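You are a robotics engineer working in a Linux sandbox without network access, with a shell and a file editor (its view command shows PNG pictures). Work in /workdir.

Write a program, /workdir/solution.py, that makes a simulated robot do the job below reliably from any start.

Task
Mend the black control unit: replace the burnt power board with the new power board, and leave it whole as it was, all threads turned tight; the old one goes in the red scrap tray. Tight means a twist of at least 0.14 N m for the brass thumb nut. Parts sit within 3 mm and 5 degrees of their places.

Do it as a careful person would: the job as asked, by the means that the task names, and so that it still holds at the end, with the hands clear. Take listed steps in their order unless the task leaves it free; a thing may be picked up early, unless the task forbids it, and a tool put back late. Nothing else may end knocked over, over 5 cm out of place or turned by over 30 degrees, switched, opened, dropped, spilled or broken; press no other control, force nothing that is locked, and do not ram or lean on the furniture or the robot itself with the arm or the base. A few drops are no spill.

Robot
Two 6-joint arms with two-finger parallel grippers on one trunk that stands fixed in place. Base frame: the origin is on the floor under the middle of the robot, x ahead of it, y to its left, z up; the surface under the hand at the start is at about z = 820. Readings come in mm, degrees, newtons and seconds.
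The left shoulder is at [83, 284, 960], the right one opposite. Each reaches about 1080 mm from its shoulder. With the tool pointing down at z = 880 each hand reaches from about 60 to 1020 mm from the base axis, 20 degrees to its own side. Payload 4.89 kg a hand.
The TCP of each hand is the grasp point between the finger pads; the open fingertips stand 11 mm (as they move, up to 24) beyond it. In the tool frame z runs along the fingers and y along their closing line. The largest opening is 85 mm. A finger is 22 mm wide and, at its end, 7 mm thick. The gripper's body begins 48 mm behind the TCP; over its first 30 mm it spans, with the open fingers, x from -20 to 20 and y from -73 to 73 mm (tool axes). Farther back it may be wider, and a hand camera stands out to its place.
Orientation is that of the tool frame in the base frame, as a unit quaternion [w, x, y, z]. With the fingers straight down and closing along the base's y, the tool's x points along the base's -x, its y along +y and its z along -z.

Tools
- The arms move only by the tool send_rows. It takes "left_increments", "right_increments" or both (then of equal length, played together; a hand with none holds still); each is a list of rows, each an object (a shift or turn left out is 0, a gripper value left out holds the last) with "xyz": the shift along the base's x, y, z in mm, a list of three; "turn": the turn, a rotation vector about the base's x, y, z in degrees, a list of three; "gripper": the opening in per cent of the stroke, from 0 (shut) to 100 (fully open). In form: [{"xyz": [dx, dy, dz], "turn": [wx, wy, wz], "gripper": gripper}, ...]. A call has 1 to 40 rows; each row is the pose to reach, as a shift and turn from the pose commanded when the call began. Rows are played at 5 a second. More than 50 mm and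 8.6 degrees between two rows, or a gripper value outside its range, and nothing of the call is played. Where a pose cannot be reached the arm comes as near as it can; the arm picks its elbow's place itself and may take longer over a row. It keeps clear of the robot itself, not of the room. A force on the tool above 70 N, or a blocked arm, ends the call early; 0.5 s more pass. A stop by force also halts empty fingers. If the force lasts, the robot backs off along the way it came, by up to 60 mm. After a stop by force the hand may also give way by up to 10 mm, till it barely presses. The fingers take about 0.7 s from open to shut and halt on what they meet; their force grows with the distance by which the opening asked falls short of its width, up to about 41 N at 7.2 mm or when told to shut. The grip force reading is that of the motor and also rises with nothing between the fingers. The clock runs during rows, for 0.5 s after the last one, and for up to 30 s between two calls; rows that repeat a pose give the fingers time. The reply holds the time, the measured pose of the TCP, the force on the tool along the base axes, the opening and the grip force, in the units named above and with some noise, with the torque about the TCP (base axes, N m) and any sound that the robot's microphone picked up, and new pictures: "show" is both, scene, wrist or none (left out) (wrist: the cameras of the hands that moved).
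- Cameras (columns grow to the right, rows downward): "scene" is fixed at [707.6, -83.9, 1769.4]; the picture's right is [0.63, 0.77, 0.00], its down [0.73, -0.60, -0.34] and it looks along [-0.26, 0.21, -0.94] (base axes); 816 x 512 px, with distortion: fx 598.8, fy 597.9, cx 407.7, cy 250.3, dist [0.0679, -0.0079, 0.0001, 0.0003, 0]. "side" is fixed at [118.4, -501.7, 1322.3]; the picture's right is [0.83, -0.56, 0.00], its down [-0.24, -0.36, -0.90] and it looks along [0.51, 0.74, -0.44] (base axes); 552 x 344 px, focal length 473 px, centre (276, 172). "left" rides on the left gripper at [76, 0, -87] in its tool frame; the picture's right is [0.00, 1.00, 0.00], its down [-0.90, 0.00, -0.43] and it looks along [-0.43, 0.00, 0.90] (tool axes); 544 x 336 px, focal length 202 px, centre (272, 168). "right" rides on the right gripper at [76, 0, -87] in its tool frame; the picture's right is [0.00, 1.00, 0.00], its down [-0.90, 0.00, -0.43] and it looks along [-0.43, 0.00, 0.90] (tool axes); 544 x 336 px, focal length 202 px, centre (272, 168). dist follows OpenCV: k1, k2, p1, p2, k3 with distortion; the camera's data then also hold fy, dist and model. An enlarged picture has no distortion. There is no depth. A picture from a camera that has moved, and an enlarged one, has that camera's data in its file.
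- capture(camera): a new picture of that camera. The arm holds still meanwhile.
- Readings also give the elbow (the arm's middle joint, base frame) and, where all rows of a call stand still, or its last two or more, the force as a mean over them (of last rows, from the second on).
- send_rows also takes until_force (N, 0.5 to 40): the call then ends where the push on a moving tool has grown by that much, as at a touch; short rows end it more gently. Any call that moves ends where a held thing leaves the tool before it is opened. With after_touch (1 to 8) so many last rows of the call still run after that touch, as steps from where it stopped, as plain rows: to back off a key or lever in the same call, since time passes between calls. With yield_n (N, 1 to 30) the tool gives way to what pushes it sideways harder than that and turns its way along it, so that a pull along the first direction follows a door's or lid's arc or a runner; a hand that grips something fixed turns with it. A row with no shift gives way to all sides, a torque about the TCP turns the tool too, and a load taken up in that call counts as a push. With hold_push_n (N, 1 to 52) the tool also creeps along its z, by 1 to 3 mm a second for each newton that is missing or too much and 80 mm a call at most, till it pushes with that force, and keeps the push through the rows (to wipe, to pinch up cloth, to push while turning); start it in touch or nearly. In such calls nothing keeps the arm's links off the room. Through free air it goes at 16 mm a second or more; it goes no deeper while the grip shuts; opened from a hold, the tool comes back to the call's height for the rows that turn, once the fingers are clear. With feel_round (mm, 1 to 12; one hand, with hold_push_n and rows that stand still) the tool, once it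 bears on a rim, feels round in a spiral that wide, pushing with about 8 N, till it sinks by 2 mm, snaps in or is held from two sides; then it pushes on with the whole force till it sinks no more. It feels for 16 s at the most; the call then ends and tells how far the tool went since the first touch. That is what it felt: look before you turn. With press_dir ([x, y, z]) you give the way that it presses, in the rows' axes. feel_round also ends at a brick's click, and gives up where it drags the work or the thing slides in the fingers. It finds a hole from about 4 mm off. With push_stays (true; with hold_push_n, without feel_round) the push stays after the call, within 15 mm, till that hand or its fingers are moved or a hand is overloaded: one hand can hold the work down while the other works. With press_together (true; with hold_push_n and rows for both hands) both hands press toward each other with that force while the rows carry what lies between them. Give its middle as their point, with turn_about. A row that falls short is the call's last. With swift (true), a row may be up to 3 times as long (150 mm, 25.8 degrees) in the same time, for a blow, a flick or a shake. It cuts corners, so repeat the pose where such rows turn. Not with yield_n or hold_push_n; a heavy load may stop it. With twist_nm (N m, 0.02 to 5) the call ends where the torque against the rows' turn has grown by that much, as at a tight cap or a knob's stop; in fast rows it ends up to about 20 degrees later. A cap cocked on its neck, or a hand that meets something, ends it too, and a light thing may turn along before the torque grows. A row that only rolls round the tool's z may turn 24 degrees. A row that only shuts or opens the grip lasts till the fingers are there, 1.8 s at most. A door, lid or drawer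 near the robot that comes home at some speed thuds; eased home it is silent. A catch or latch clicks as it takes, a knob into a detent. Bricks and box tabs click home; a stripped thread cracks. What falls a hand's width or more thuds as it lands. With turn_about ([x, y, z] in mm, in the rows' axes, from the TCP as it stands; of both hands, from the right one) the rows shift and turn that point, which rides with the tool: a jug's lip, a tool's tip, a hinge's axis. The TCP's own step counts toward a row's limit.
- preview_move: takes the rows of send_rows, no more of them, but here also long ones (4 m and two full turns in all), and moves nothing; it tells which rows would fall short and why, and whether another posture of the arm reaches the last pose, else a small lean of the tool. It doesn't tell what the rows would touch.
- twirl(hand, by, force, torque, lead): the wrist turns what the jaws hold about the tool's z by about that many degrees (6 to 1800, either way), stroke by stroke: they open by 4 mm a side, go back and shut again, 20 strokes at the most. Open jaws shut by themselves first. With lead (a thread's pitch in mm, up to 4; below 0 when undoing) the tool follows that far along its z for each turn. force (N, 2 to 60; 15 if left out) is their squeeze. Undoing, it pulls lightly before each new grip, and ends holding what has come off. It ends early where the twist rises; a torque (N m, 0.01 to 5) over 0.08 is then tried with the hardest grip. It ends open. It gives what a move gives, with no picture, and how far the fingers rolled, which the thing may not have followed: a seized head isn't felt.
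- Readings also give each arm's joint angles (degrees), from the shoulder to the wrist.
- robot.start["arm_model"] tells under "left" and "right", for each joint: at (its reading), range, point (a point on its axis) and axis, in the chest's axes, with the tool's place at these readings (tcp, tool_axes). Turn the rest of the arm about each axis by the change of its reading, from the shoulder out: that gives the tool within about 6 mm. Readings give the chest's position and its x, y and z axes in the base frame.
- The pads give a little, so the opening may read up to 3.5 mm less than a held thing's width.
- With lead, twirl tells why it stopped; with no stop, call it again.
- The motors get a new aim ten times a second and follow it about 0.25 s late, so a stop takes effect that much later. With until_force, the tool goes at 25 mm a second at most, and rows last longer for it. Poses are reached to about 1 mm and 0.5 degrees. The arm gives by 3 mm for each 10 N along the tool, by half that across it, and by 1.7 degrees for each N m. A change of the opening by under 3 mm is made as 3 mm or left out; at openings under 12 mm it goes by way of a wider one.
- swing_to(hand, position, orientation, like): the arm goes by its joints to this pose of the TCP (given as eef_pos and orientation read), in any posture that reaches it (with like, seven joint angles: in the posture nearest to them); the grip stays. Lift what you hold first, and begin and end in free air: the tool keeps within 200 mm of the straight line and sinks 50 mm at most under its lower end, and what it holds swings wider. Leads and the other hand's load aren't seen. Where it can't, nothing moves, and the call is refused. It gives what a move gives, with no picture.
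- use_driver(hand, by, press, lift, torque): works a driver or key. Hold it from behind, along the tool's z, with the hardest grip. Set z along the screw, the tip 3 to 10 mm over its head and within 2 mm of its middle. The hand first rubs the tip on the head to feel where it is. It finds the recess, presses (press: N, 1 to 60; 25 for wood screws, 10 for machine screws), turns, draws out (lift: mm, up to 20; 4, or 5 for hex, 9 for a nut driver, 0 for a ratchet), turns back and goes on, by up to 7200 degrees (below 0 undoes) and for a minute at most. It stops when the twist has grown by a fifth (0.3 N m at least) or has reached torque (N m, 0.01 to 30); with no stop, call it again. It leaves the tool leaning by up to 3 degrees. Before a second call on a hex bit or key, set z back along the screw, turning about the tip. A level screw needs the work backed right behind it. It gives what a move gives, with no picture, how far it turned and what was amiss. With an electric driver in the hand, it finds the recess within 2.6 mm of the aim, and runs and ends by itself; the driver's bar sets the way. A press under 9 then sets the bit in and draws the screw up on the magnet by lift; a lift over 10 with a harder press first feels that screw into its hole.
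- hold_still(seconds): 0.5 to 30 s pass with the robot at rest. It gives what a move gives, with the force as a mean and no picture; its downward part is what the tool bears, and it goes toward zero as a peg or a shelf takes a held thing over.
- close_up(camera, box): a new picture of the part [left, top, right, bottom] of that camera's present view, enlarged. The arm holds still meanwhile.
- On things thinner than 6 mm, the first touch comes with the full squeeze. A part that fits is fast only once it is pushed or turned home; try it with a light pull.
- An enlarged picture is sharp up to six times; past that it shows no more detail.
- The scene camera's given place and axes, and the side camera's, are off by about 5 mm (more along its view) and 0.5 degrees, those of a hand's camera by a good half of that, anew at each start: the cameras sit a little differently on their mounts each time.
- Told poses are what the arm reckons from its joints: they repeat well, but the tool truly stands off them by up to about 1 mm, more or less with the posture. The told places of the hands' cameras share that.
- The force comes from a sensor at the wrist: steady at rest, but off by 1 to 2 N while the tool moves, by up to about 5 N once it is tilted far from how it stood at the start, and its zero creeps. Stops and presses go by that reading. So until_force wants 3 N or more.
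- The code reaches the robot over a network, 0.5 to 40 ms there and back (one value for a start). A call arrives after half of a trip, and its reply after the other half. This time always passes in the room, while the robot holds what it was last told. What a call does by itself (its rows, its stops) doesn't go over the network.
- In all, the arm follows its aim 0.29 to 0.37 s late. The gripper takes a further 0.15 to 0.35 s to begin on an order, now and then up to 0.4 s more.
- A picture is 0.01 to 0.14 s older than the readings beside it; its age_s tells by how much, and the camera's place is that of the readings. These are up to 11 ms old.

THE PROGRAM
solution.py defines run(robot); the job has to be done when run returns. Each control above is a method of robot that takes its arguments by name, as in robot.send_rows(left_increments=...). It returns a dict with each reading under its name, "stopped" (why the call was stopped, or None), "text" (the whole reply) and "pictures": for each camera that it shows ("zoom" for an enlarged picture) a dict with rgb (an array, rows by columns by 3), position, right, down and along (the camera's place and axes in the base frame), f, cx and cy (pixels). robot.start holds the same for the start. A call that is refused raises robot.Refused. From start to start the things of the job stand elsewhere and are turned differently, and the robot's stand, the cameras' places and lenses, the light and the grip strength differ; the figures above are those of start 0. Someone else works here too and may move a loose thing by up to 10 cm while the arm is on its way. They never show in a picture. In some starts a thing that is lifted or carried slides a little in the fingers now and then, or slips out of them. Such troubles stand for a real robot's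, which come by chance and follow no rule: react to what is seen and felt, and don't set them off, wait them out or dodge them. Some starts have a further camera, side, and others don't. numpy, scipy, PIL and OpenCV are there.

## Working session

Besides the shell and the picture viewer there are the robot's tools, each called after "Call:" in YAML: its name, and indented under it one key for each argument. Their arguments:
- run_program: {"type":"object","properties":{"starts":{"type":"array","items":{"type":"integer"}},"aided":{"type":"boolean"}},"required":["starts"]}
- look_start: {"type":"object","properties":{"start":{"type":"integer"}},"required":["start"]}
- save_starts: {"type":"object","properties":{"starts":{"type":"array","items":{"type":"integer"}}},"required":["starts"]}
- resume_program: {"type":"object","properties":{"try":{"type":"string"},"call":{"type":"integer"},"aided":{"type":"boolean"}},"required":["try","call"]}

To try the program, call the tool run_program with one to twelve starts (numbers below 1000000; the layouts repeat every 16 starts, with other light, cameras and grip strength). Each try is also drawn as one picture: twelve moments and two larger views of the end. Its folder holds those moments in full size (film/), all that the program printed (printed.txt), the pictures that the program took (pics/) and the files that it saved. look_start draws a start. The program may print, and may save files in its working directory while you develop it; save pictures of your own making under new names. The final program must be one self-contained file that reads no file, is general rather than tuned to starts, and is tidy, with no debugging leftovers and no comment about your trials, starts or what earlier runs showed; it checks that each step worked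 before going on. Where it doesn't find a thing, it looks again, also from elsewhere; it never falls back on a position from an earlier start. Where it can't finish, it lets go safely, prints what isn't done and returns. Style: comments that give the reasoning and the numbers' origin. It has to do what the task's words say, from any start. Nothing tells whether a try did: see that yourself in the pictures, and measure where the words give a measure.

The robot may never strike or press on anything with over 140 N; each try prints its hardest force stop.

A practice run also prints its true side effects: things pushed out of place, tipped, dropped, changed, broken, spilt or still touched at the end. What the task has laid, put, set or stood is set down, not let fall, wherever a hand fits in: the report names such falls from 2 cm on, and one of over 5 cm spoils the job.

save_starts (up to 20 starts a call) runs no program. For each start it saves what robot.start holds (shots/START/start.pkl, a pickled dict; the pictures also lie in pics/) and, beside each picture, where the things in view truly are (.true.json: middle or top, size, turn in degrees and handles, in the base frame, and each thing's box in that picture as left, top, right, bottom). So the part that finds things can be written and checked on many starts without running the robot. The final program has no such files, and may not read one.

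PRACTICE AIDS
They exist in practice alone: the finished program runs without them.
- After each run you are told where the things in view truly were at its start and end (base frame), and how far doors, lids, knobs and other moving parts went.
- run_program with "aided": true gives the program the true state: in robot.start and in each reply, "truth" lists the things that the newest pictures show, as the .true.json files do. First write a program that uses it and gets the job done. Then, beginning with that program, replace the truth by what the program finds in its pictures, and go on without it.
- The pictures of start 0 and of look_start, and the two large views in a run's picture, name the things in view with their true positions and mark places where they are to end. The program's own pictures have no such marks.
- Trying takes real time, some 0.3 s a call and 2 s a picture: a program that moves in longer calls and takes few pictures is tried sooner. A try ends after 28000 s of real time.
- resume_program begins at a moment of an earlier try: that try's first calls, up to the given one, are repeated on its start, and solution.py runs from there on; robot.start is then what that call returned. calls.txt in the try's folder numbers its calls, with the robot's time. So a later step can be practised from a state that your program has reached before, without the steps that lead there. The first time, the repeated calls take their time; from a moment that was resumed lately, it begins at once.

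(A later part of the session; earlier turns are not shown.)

Call:
run_program:
  starts: [300,301,302,303,304,305,306,307,308,309,310,311]

```text
start 300: the program ran to its end; ended at 999 s after 482 calls; force stops 0; side effects: none; picture: runs/044_start300/film.png
truly, at the start (base frame, mm): control unit case middle [905.0, -175.0, 850.0], turned -63.0 degrees; new power board middle [960.0, -21.0, 831.0], turned 6.0 degrees; control unit lid middle [902.0, -169.0, 870.0], turned -63.0 degrees; brass thumb nut middle [878.0, -123.0, 875.0], turned -63.0 degrees; brass thumb nut middle [926.0, -215.0, 875.0], turned -63.0 degrees; ctl scrap top [897.0, 141.0, 824.0], turned 81.0 degrees; red scrap tray middle [897.0, 141.0, 831.0], turned 81.0 degrees
truly, at the end (base frame, mm): control unit case middle [879.0, -180.0, 850.0], turned -76.0 degrees; new power board middle [877.0, -174.0, 835.0], turned -76.0 degrees; control unit lid middle [878.0, -174.0, 870.0], turned -76.0 degrees; brass thumb nut middle [865.0, -123.0, 875.0], turned -103.0 degrees; brass thumb nut middle [891.0, -224.0, 875.0], turned 169.0 degrees; burnt power board middle [898.0, 142.0, 835.0], turned -81.0 degrees; ctl scrap top [897.0, 141.0, 824.0], turned 81.0 degrees
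truly, parts that move: throttle knob turns from 0 (shut) to 230 (open) degrees: 0 at the start, 0 to 0 on the way, 0 at the end; power lock switch turns from -13 (shut) to 13 (open) degrees: -13 at the start, -13 to -13 on the way, -13 at the end

start 301: the program ran to its end; ended at 792 s after 385 calls; force stops 0; side effects: none; picture: runs/044_start301/film.png
truly, at the start (base frame, mm): control unit case middle [745.0, 45.0, 850.0], turned -39.0 degrees; new power board middle [666.0, -29.0, 831.0], turned -20.0 degrees; control unit lid middle [740.0, 49.0, 870.0], turned -39.0 degrees; brass thumb nut middle [700.0, 82.0, 875.0], turned -39.0 degrees; brass thumb nut middle [781.0, 17.0, 875.0], turned -39.0 degrees; ctl scrap top [542.0, 112.0, 824.0], turned -15.0 degrees; red scrap tray middle [542.0, 112.0, 831.0], turned -15.0 degrees; steel parts dish middle [679.0, 255.0, 841.0], turned -45.0 degrees; soft paint brush middle [820.0, 325.0, 828.0], turned -37.0 degrees; clear glass fuse middle [822.0, 117.0, 825.0], turned -33.0 degrees
truly, at the end (base frame, mm): control unit case middle [744.0, 42.0, 850.0], turned -38.0 degrees; new power board middle [739.0, 45.0, 835.0], turned -38.0 degrees; control unit lid middle [738.0, 45.0, 870.0], turned -38.0 degrees; brass thumb nut middle [698.0, 78.0, 875.0], turned 45.0 degrees; brass thumb nut middle [779.0, 13.0, 875.0], turned -106.0 degrees; burnt power board middle [541.0, 111.0, 835.0], turned -33.0 degrees; ctl scrap top [542.0, 112.0, 824.0], turned -15.0 degrees
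truly, parts that move: power lock switch turns from -13 (shut) to 13 (open) degrees: -13 at the start, -13 to -13 on the way, -13 at the end; throttle knob turns from 0 (shut) to 230 (open) degrees: 0 at the start, 0 to 0 on the way, 0 at the end

start 302: the program ran to its end; ended at 771 s after 385 calls; force stops 0; side effects: none; picture: runs/044_start302/film.png
truly, at the start (base frame, mm): control unit case middle [611.0, -10.0, 850.0], turned -38.0 degrees; new power board middle [430.0, 48.0, 831.0], turned -139.0 degrees; control unit lid middle [606.0, -6.0, 870.0], turned -38.0 degrees; brass thumb nut middle [565.0, 26.0, 875.0], turned -38.0 degrees; brass thumb nut middle [647.0, -38.0, 875.0], turned -38.0 degrees; ctl scrap top [481.0, 165.0, 824.0], turned -45.0 degrees; steel parts dish middle [573.0, 290.0, 841.0], turned -45.0 degrees; red scrap tray middle [481.0, 165.0, 831.0], turned -45.0 degrees; soft paint brush middle [714.0, 361.0, 828.0], turned -37.0 degrees; clear glass fuse middle [716.0, 152.0, 825.0], turned -33.0 degrees; smoky glass fuse middle [735.0, 185.0, 825.0], turned -59.0 degrees; power lock switch middle [795.0, 114.0, 853.0], turned to -13.0 degrees (shut -13.0, open 13.0); wash bowl middle [753.0, 499.0, 854.0], turned -45.0 degrees; lab beaker middle [863.0, 339.0, 867.0], turned -45.0 degrees
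truly, at the end (base frame, mm): control unit case middle [610.0, -11.0, 850.0], turned -39.0 degrees; new power board middle [606.0, -7.0, 835.0], turned -40.0 degrees; control unit lid middle [605.0, -7.0, 870.0], turned -39.0 degrees; brass thumb nut middle [565.0, 26.0, 875.0], turned -64.0 degrees; brass thumb nut middle [645.0, -40.0, 875.0], turned 163.0 degrees; burnt power board middle [480.0, 164.0, 835.0], turned -27.0 degrees; ctl scrap top [481.0, 165.0, 824.0], turned -45.0 degrees; steel parts dish middle [573.0, 290.0, 841.0], turned -45.0 degrees; red scrap tray middle [481.0, 165.0, 831.0], turned -45.0 degrees
truly, parts that move: power lock switch turns from -13 (shut) to 13 (open) degrees: -13 at the start, -13 to -13 on the way, -13 at the end; throttle knob turns from 0 (shut) to 230 (open) degrees: 0 at the start, 0 to 0 on the way, 0 at the end

start 303: the program ran to its end; ended at 801 s after 404 calls; force stops 0; side effects: none; picture: runs/044_start303/film.png
truly, at the start (base frame, mm): control unit case middle [705.0, -73.0, 850.0], turned 28.0 degrees; new power board middle [558.0, -24.0, 831.0], turned -88.0 degrees; control unit lid middle [699.0, -76.0, 870.0], turned 28.0 degrees; brass thumb nut middle [653.0, -100.0, 875.0], turned 28.0 degrees; brass thumb nut middle [745.0, -51.0, 875.0], turned 28.0 degrees; ctl scrap top [467.0, 74.0, 824.0], turned -150.0 degrees; steel parts dish middle [643.0, 219.0, 841.0], turned -45.0 degrees; red scrap tray middle [467.0, 74.0, 831.0], turned -150.0 degrees; clear glass fuse middle [787.0, 82.0, 825.0], turned -33.0 degrees; smoky glass fuse middle [805.0, 115.0, 825.0], turned -59.0 degrees; soft paint brush middle [785.0, 290.0, 828.0], turned -37.0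 degrees
truly, at the end (base frame, mm): control unit case middle [708.0, -75.0, 850.0], turned 29.0 degrees; new power board middle [702.0, -77.0, 835.0], turned 29.0 degrees; control unit lid middle [703.0, -78.0, 870.0], turned 29.0 degrees; brass thumb nut middle [657.0, -103.0, 875.0], turned -118.0 degrees; brass thumb nut middle [748.0, -53.0, 875.0], turned -83.0 degrees; burnt power board middle [467.0, 73.0, 835.0], turned 48.0 degrees; ctl scrap top [467.0, 74.0, 824.0], turned -150.0 degrees
truly, parts that move: power lock switch turns from -13 (shut) to 13 (open) degrees: -13 at the start, -13 to -13 on the way, -13 at the end; throttle knob turns from 0 (shut) to 230 (open) degrees: 0 at the start, 0 to 0 on the way, 0 at the end

start 304: the program ran to its end; ended at 872 s after 445 calls; force stops 0; side effects: none; picture: runs/044_start304/film.png
truly, at the start (base frame, mm): control unit case middle [671.0, 37.0, 850.0], turned -67.0 degrees; new power board middle [493.0, -34.0, 831.0], turned -34.0 degrees; control unit lid middle [668.0, 43.0, 870.0], turned -67.0 degrees; brass thumb nut middle [647.0, 90.0, 875.0], turned -67.0 degrees; brass thumb nut middle [689.0, -5.0, 875.0], turned -67.0 degrees; ctl scrap top [469.0, 194.0, 824.0], turned -47.0 degrees; steel parts dish middle [573.0, 290.0, 841.0], turned -45.0 degrees; soft paint brush middle [714.0, 361.0, 828.0], turned -37.0 degrees; red scrap tray middle [469.0, 194.0, 831.0], turned -47.0 degrees; wash bowl middle [753.0, 499.0, 854.0], turned -45.0 degrees; smoky glass fuse middle [735.0, 185.0, 825.0], turned -59.0 degrees; clear glass fuse middle [716.0, 152.0, 825.0], turned -33.0 degrees; lab beaker middle [863.0, 339.0, 867.0], turned -45.0 degrees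; power lock switch middle [795.0, 114.0, 853.0], turned to -13.0 degrees (shut -13.0, open 13.0); scrubbing brush middle [887.0, 442.0, 837.0], turned -25.0 degrees; throttle knob middle [829.0, 80.0, 860.0], turned to 0.0 degrees (shut 0.0, open 230.0)
truly, at the end (base frame, mm): control unit case middle [669.0, 34.0, 850.0], turned -66.0 degrees; new power board middle [667.0, 40.0, 835.0], turned -66.0 degrees; control unit lid middle [667.0, 40.0, 870.0], turned -66.0 degrees; brass thumb nut middle [646.0, 88.0, 875.0], turned -31.0 degrees; brass thumb nut middle [687.0, -8.0, 875.0], turned 139.0 degrees; burnt power board middle [467.0, 192.0, 835.0], turned -47.0 degrees; ctl scrap top [469.0, 194.0, 824.0], turned -47.0 degrees; steel parts dish middle [573.0, 290.0, 841.0], turned -45.0 degrees; red scrap tray middle [469.0, 194.0, 831.0], turned -47.0 degrees
truly, parts that move: power lock switch turns from -13 (shut) to 13 (open) degrees: -13 at the start, -13 to -13 on the way, -13 at the end; throttle knob turns from 0 (shut) to 230 (open) degrees: 0 at the start, 0 to 0 on the way, 0 at the end
Trying again: the first thumb nut is not in the fingers.

start 305: the program ran to its end; ended at 842 s after 429 calls; force stops 0; side effects: none; picture: runs/044_start305/film.png
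truly, at the start (base frame, mm): control unit case middle [650.0, -72.0, 850.0], turned -35.0 degrees; new power board middle [447.0, -32.0, 831.0], turned 91.0 degrees; control unit lid middle [645.0, -68.0, 870.0], turned -35.0 degrees; brass thumb nut middle [602.0, -39.0, 875.0], turned -35.0 degrees; brass thumb nut middle [687.0, -98.0, 875.0], turned -35.0 degrees; ctl scrap top [467.0, 135.0, 824.0], turned -45.0 degrees; steel parts dish middle [573.0, 219.0, 841.0], turned -45.0 degrees; red scrap tray middle [467.0, 135.0, 831.0], turned -45.0 degrees; clear glass fuse middle [716.0, 82.0, 825.0], turned -33.0 degrees; smoky glass fuse middle [735.0, 115.0, 825.0], turned -59.0 degrees; soft paint brush middle [714.0, 290.0, 828.0], turned -37.0 degrees; power lock switch middle [795.0, 44.0, 853.0], turned to -13.0 degrees (shut -13.0, open 13.0); throttle knob middle [829.0, 10.0, 860.0], turned to 0.0 degrees (shut 0.0, open 230.0); test throttle box middle [817.0, 18.0, 834.0], turned -45.0 degrees; lab beaker middle [863.0, 269.0, 867.0], turned -45.0 degrees; wash bowl middle [753.0, 428.0, 854.0], turned -45.0 degrees
truly, at the end (base frame, mm): control unit case middle [651.0, -73.0, 850.0], turned -34.0 degrees; new power board middle [646.0, -70.0, 835.0], turned -34.0 degrees; control unit lid middle [646.0, -69.0, 870.0], turned -34.0 degrees; brass thumb nut middle [602.0, -40.0, 875.0], turned 0.0 degrees; brass thumb nut middle [689.0, -98.0, 875.0], turned 169.0 degrees; burnt power board middle [466.0, 135.0, 835.0], turned -27.0 degrees; ctl scrap top [467.0, 135.0, 824.0], turned -45.0 degrees; steel parts dish middle [573.0, 219.0, 841.0], turned -45.0 degrees
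truly, parts that move: power lock switch turns from -13 (shut) to 13 (open) degrees: -13 at the start, -13 to -13 on the way, -13 at the end; throttle knob turns from 0 (shut) to 230 (open) degrees: 0 at the start, 0 to 0 on the way, 0 at the end
Trying again: the logic board is not in the fingers.

start 306: the program ran to its end; ended at 917 s after 441 calls; force stops 0; side effects: none; picture: runs/044_start306/film.png
truly, at the start (base frame, mm): control unit case middle [562.0, -63.0, 850.0], turned 23.0 degrees; new power board middle [420.0, -5.0, 831.0], turned -144.0 degrees; control unit lid middle [556.0, -65.0, 870.0], turned 23.0 degrees; brass thumb nut middle [509.0, -86.0, 875.0], turned 23.0 degrees; brass thumb nut middle [604.0, -45.0, 875.0], turned 23.0 degrees; ctl scrap top [502.0, 99.0, 824.0], turned -45.0 degrees; steel parts dish middle [608.0, 184.0, 841.0], turned -45.0 degrees; red scrap tray middle [502.0, 99.0, 831.0], turned -45.0 degrees; clear glass fuse middle [751.0, 46.0, 825.0], turned -33.0 degrees; smoky glass fuse middle [770.0, 79.0, 825.0], turned -59.0 degrees; soft paint brush middle [750.0, 255.0, 828.0], turned -37.0 degrees; power lock switch middle [830.0, 8.0, 853.0], turned to -13.0 degrees (shut -13.0, open 13.0); wash bowl middle [788.0, 392.0, 854.0], turned -45.0 degrees; throttle knob middle [865.0, -26.0, 860.0], turned to 0.0 degrees (shut 0.0, open 230.0); test throttle box middle [852.0, -18.0, 834.0], turned -45.0 degrees; lab beaker middle [898.0, 233.0, 867.0], turned -45.0 degrees
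truly, at the end (base frame, mm): control unit case middle [561.0, -64.0, 850.0], turned 21.0 degrees; new power board middle [556.0, -66.0, 835.0], turned 21.0 degrees; control unit lid middle [556.0, -67.0, 870.0], turned 21.0 degrees; brass thumb nut middle [507.0, -85.0, 875.0], turned -100.0 degrees; brass thumb nut middle [604.0, -47.0, 875.0], turned -99.0 degrees; burnt power board middle [502.0, 99.0, 835.0], turned -27.0 degrees; ctl scrap top [502.0, 99.0, 824.0], turned -45.0 degrees
truly, parts that move: power lock switch turns from -13 (shut) to 13 (open) degrees: -13 at the start, -13 to -13 on the way, -13 at the end; throttle knob turns from 0 (shut) to 230 (open) degrees: 0 at the start, 0 to 0 on the way, 0 at the end
Trying again: the new power board is not in the fingers.
Trying again: the lid is not in the fingers.

start 307: the program ran to its end; ended at 1039 s after 478 calls; force stops 0; side effects: none; picture: runs/044_start307/film.png
truly, at the start (base frame, mm): control unit case middle [833.0, -84.0, 850.0], turned -65.0 degrees; new power board middle [786.0, 139.0, 831.0], turned -116.0 degrees; control unit lid middle [830.0, -78.0, 870.0], turned -65.0 degrees; brass thumb nut middle [808.0, -31.0, 875.0], turned -65.0 degrees; brass thumb nut middle [852.0, -125.0, 875.0], turned -65.0 degrees; ctl scrap top [900.0, 89.0, 824.0], turned -92.0 degrees; red scrap tray middle [900.0, 89.0, 831.0], turned -92.0 degrees
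truly, at the end (base frame, mm): control unit case middle [829.0, -84.0, 850.0], turned -67.0 degrees; new power board middle [828.0, -77.0, 835.0], turned -66.0 degrees; control unit lid middle [827.0, -78.0, 870.0], turned -67.0 degrees; brass thumb nut middle [806.0, -30.0, 875.0], turned -120.0 degrees; brass thumb nut middle [847.0, -126.0, 875.0], turned -130.0 degrees; burnt power board middle [897.0, 87.0, 835.0], turned -74.0 degrees; ctl scrap top [900.0, 89.0, 824.0], turned -92.0 degrees
truly, parts that move: power lock switch turns from -13 (shut) to 13 (open) degrees: -13 at the start, -13 to -13 on the way, -13 at the end; throttle knob turns from 0 (shut) to 230 (open) degrees: 0 at the start, 0 to 0 on the way, 0 at the end
Trying again: the logic board is not in the fingers.
Trying again: the logic board is not in the fingers.

start 308: the program ran to its end; ended at 780 s after 400 calls; force stops 0; side effects: none; picture: runs/044_start308/film.png
truly, at the start (base frame, mm): control unit case middle [595.0, -73.0, 850.0], turned -20.0 degrees; new power board middle [421.0, 6.0, 831.0], turned -145.0 degrees; control unit lid middle [589.0, -71.0, 870.0], turned -20.0 degrees; brass thumb nut middle [540.0, -53.0, 875.0], turned -20.0 degrees; brass thumb nut middle [638.0, -88.0, 875.0], turned -20.0 degrees; ctl scrap top [502.0, 99.0, 824.0], turned -45.0 degrees; steel parts dish middle [608.0, 184.0, 841.0], turned -45.0 degrees; red scrap tray middle [502.0, 99.0, 831.0], turned -45.0 degrees; soft paint brush middle [749.0, 255.0, 828.0], turned -37.0 degrees; smoky glass fuse middle [770.0, 79.0, 825.0], turned -59.0 degrees; clear glass fuse middle [751.0, 47.0, 825.0], turned -33.0 degrees; wash bowl middle [788.0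, 393.0, 854.0], turned -45.0 degrees; power lock switch middle [830.0, 9.0, 853.0], turned to -13.0 degrees (shut -13.0, open 13.0); lab beaker middle [898.0, 234.0, 867.0], turned -45.0 degrees; throttle knob middle [865.0, -26.0, 860.0], turned to 0.0 degrees (shut 0.0, open 230.0); test throttle box middle [852.0, -17.0, 834.0], turned -45.0 degrees
truly, at the end (base frame, mm): control unit case middle [600.0, -74.0, 850.0], turned -19.0 degrees; new power board middle [594.0, -73.0, 835.0], turned -19.0 degrees; control unit lid middle [595.0, -72.0, 870.0], turned -19.0 degrees; brass thumb nut middle [545.0, -55.0, 875.0], turned -172.0 degrees; brass thumb nut middle [643.0, -89.0, 875.0], turned -130.0 degrees; burnt power board middle [501.0, 98.0, 835.0], turned -26.0 degrees; ctl scrap top [502.0, 99.0, 824.0], turned -45.0 degrees
truly, parts that move: power lock switch turns from -13 (shut) to 13 (open) degrees: -13 at the start, -13 to -13 on the way, -13 at the end; throttle knob turns from 0 (shut) to 230 (open) degrees: 0 at the start, 0 to 0 on the way, 0 at the end

start 309: the program ran to its end; ended at 766 s after 404 calls; force stops 0; side effects: none; picture: runs/044_start309/film.png
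truly, at the start (base frame, mm): control unit case middle [579.0, -96.0, 850.0], turned -7.0 degrees; new power board middle [703.0, -22.0, 831.0], turned -77.0 degrees; control unit lid middle [572.0, -95.0, 870.0], turned -7.0 degrees; brass thumb nut middle [521.0, -89.0, 875.0], turned -7.0 degrees; brass thumb nut middle [624.0, -102.0, 875.0], turned -7.0 degrees; ctl scrap top [413.0, 5.0, 824.0], turned -45.0 degrees; steel parts dish middle [608.0, 184.0, 841.0], turned -45.0 degrees; clear glass fuse middle [751.0, 46.0, 825.0], turned -33.0 degrees; smoky glass fuse middle [770.0, 79.0, 825.0], turned -59.0 degrees; soft paint brush middle [750.0, 255.0, 828.0], turned -37.0 degrees; red scrap tray middle [413.0, 5.0, 831.0], turned -45.0 degrees; power lock switch middle [830.0, 8.0, 853.0], turned to -13.0 degrees (shut -13.0, open 13.0); lab beaker middle [898.0, 233.0, 867.0], turned -45.0 degrees; throttle knob middle [865.0, -26.0, 860.0], turned to 0.0 degrees (shut 0.0, open 230.0); wash bowl middle [788.0, 392.0, 854.0], turned -45.0 degrees; test throttle box middle [852.0, -18.0, 834.0], turned -45.0 degrees
truly, at the end (base frame, mm): control unit case middle [578.0, -96.0, 850.0], turned -8.0 degrees; new power board middle [571.0, -96.0, 835.0], turned -8.0 degrees; control unit lid middle [572.0, -96.0, 870.0], turned -8.0 degrees; brass thumb nut middle [520.0, -88.0, 875.0], turned -81.0 degrees; brass thumb nut middle [623.0, -103.0, 875.0], turned -119.0 degrees; burnt power board middle [412.0, 5.0, 835.0], turned -27.0 degrees; ctl scrap top [413.0, 5.0, 824.0], turned -45.0 degrees
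truly, parts that move: power lock switch turns from -13 (shut) to 13 (open) degrees: -13 at the start, -13 to -13 on the way, -13 at the end; throttle knob turns from 0 (shut) to 230 (open) degrees: 0 at the start, 0 to 0 on the way, 0 at the end

start 310: the program ran to its end; ended at 806 s after 392 calls; force stops 0; side effects: none; picture: runs/044_start310/film.png
truly, at the start (base frame, mm): control unit case middle [667.0, -107.0, 850.0], turned -60.0 degrees; new power board middle [437.0, -26.0, 831.0], turned 98.0 degrees; control unit lid middle [663.0, -102.0, 870.0], turned -60.0 degrees; brass thumb nut middle [637.0, -57.0, 875.0], turned -60.0 degrees; brass thumb nut middle [690.0, -147.0, 875.0], turned -60.0 degrees; ctl scrap top [509.0, 76.0, 824.0], turned -52.0 degrees; red scrap tray middle [509.0, 76.0, 831.0], turned -52.0 degrees; steel parts dish middle [608.0, 184.0, 841.0], turned -45.0 degrees
truly, at the end (base frame, mm): control unit case middle [667.0, -111.0, 850.0], turned -59.0 degrees; new power board middle [663.0, -106.0, 835.0], turned -59.0 degrees; control unit lid middle [664.0, -105.0, 870.0], turned -59.0 degrees; brass thumb nut middle [637.0, -60.0, 875.0], turned -25.0 degrees; brass thumb nut middle [690.0, -150.0, 875.0], turned -172.0 degrees; burnt power board middle [508.0, 76.0, 835.0], turned -34.0 degrees; ctl scrap top [509.0, 76.0, 824.0], turned -52.0 degrees
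truly, parts that move: power lock switch turns from -13 (shut) to 13 (open) degrees: -13 at the start, -13 to -13 on the way, -13 at the end; throttle knob turns from 0 (shut) to 230 (open) degrees: 0 at the start, 0 to 0 on the way, 0 at the end

start 311: the program ran to its end; ended at 759 s after 372 calls; force stops 0; side effects: none; picture: runs/044_start311/film.png
truly, at the start (base frame, mm): control unit case middle [694.0, -164.0, 850.0], turned -108.0 degrees; new power board middle [598.0, -33.0, 831.0], turned -126.0 degrees; control unit lid middle [696.0, -157.0, 870.0], turned -108.0 degrees; brass thumb nut middle [711.0, -108.0, 875.0], turned -108.0 degrees; brass thumb nut middle [680.0, -207.0, 875.0], turned -108.0 degrees; ctl scrap top [482.0, 52.0, 824.0], turned -54.0 degrees; red scrap tray middle [482.0, 52.0, 831.0], turned -54.0 degrees; steel parts dish middle [608.0, 184.0, 841.0], turned -45.0 degrees; clear glass fuse middle [751.0, 47.0, 825.0], turned -33.0 degrees; smoky glass fuse middle [770.0, 79.0, 825.0], turned -59.0 degrees
truly, at the end (base frame, mm): control unit case middle [694.0, -162.0, 850.0], turned -108.0 degrees; new power board middle [696.0, -156.0, 835.0], turned -108.0 degrees; control unit lid middle [697.0, -156.0, 870.0], turned -108.0 degrees; brass thumb nut middle [712.0, -107.0, 875.0], turned 130.0 degrees; brass thumb nut middle [680.0, -205.0, 875.0], turned 133.0 degrees; burnt power board middle [482.0, 51.0, 835.0], turned -72.0 degrees; ctl scrap top [482.0, 52.0, 824.0], turned -54.0 degrees
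truly, parts that move: throttle knob turns from 0 (shut) to 230 (open) degrees: 0 at the start, 0 to 0 on the way, 0 at the end; power lock switch turns from -13 (shut) to 13 (open) degrees: -13 at the start, -13 to -13 on the way, -13 at the end
```

```bash
cd /workdir; tail -n 3 runs/044_start306/calls.txt | cut -c1-400; ls runs/044_start306 runs/044_start306/film; cat dev/debug.py | head -70
```

```text
439 910.3 s send_rows
440 914.0 s send_rows
441 916.8 s send_rows
runs/044_start306:
calls.txt
film
film.png
pics
printed.txt
solution.py

runs/044_start306/film:
00_0s.png
01_38s.png
02_66s.png
03_116s.png
04_168s.png
05_222s.png
06_311s.png
07_385s.png
08_532s.png
09_738s.png
10_820s.png
11_917s.png


# ---- development wrapper ----
import pickle as _pk, sys as _sys, time as _tm, traceback as _tb
np.set_printoptions(precision=2, suppress=True, linewidth=200)
_log = open('log.txt', 'w'); _n = dict(call=0, pic=0); _fits = []
def show(T): return np.r_[T[:3, 3], yaw_of(T), turn_of(inv(levelled(T)) @ T)[:2]]
def LOG(*a): print(*a, file=_log, flush=True)
def _who():
    names = [f.name for f in _tb.extract_stack()[:-2] if not f.name.startswith(('_', '<')) and f.name not in ('run', 'play', 'main')]
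    return '.'.join(names[-3:])
class _Robot:
    def __init__(s, r): s._r = r; s.start = r.start; s.Refused = r.Refused
    def __getattr__(s, k):
        def call(**kw):
            o = getattr(s._r, k)(**kw); _n['call'] += 1
            if k == 'close_up': _n['pic'] = _n['call']; o['pictures']['zoom']['call'] = _n['call']
            return o
        return call
_play = Arm.play
def play(self, steps, **o):
    r = _play(self, steps, **o); e = inv(steps[-1][0]) @ self.tool
    extra = [l for l in r['text'].split('\n') if not l.startswith(('time_s', 'left_', 'right_', 'chest', 'right joints', 'left joints', 'stopped', 'truth'))]
    LOG('%3d t%.1f %s %s n%d' % (_n['call'], r['time_s'], self.name[0], _who(), len(steps)), self.split(self.tool).round(1), 'e', (self.tool - steps[-1][0])[:3, 3].round(1), round(norm(turn_of(e)), 2),
        'F', self.read('force'), 'Mz', self.read('moment')[2], 'w', self.read('gripper_width'), (r['stopped'] or '')[:60], ' '.join(extra)[:120])
    return r
Arm.play = play
_vi = View.__init__
def _init(self, p, mount=np.eye(4)): _vi(self, p, mount); self.call = p.get('call')
View.__init__ = _init
_fit = fit
def fit(views, shape, guess, slack, reach, calibrate=False):
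    m0 = views[0].mount
    T, q = _fit(views, shape, guess, slack, reach, calibrate)
    name = [k for k, v in globals().items() if v is shape and k.isupper()][0]
    LOG('      fit', views[0].call, _who(), name, 'q %.2f' % q, show(T), 'd', show(inv(guess) @ T), *((views[0].mount[:3, 3], turn_of(views[0].mount)) if calibrate else ()))
    _fits.append(dict(calls=[v.call for v in views], shape=name, guess=guess, slack=slack, reach=reach, T=T, q=q, mount=views[0].mount, m0=m0, who=_who()))
    _pk.dump(_fits, open('fits.pkl', 'wb'))
    return T, q
_seek = seek
def seek(view, shape, middle, radius, z):
    r = _seek(view, shape, middle, radius, z); LOG('      seek', view.call, z, [(round(float(s), 2), show(T)[[0, 1, 3]]) for s, T in r]); return r
_run = run
def run(robot):
    t = _tm.time(); _run(_Robot(robot)); LOG('wall', _tm.time() - t)
def _trace(cls, name, fmt):
    f = getattr(cls, name)
    def g(self, *a, **k):
        r = f(self, *a, **k); LOG('      ' + name, *fmt(self, r, *a)); return r
    setattr(cls, name, g)
_trace(Repair, 'lower', lambda s, r, *a: (s.load.thing.name, '%.1f' % r))
_trace(Repair, 'tighten', lambda s, r, *a: ('%.2f' % r[0], 'after %.0f' % (a[1] - r[1])))
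_trace(Repair, 'slide', lambda s, r, b, n: (s.load.thing.name, _who(), '%.2f' % r, (inv(n) - inv(b))[:3, 3], turn_of(inv(n) @ b)))
_trace(Repair, 'locate', lambda s, r, t: (t.name, show(t.at), 'tilt %.0f' % tilt_of(t.at), 'sits', s.sits(t)))
_trace(Repair, 'parking', lambda s, r, t, *a: (t.name, r.arm.name, show(r.goal)))
_persist = Repair.persist
def _p(self, step, *a):
    LOG('STEP', _n['call'], step.__name__, *[x.name for x in a if isinstance(x, Thing)]); return _persist(self, step, *a)
Repair.persist = _p
_si = Setback.__init__
def _sb(self, *a): _si(self, *a); LOG('SETBACK', _n['call'], *a)
Setback.__init__ = _sb
_trace(Repair, 'locate_nut', lambda s, r, t: (t.name, show(t.at), 'tilt %.0f' % tilt_of(t.at), 'sits', s.sits(t)))
_trace(Repair, 'way_out', lambda s, r, t: (t.name, r[0].arm.name, 'w', r[0].width, 'lean %.0f skew %.0f cost %.1f' % (lean_of(r[0].at), apart(r[0].at, t.at @ r[0].grip)[1], r[0].cost), 'goal', r[1][:2, 3], 'tilt %.0f lean %.0f' % (tilt_of(r[1]), lean_of(r[1] @ r[0].grip))))
_fb = fit_body
def fit_body(*a):
    T, q = _fb(*a); LOG('      body', [e.view.call for e in a[0]], 'q %.0f' % q, show(T), 'tilt %.0f' % tilt_of(T)); return T, q
```

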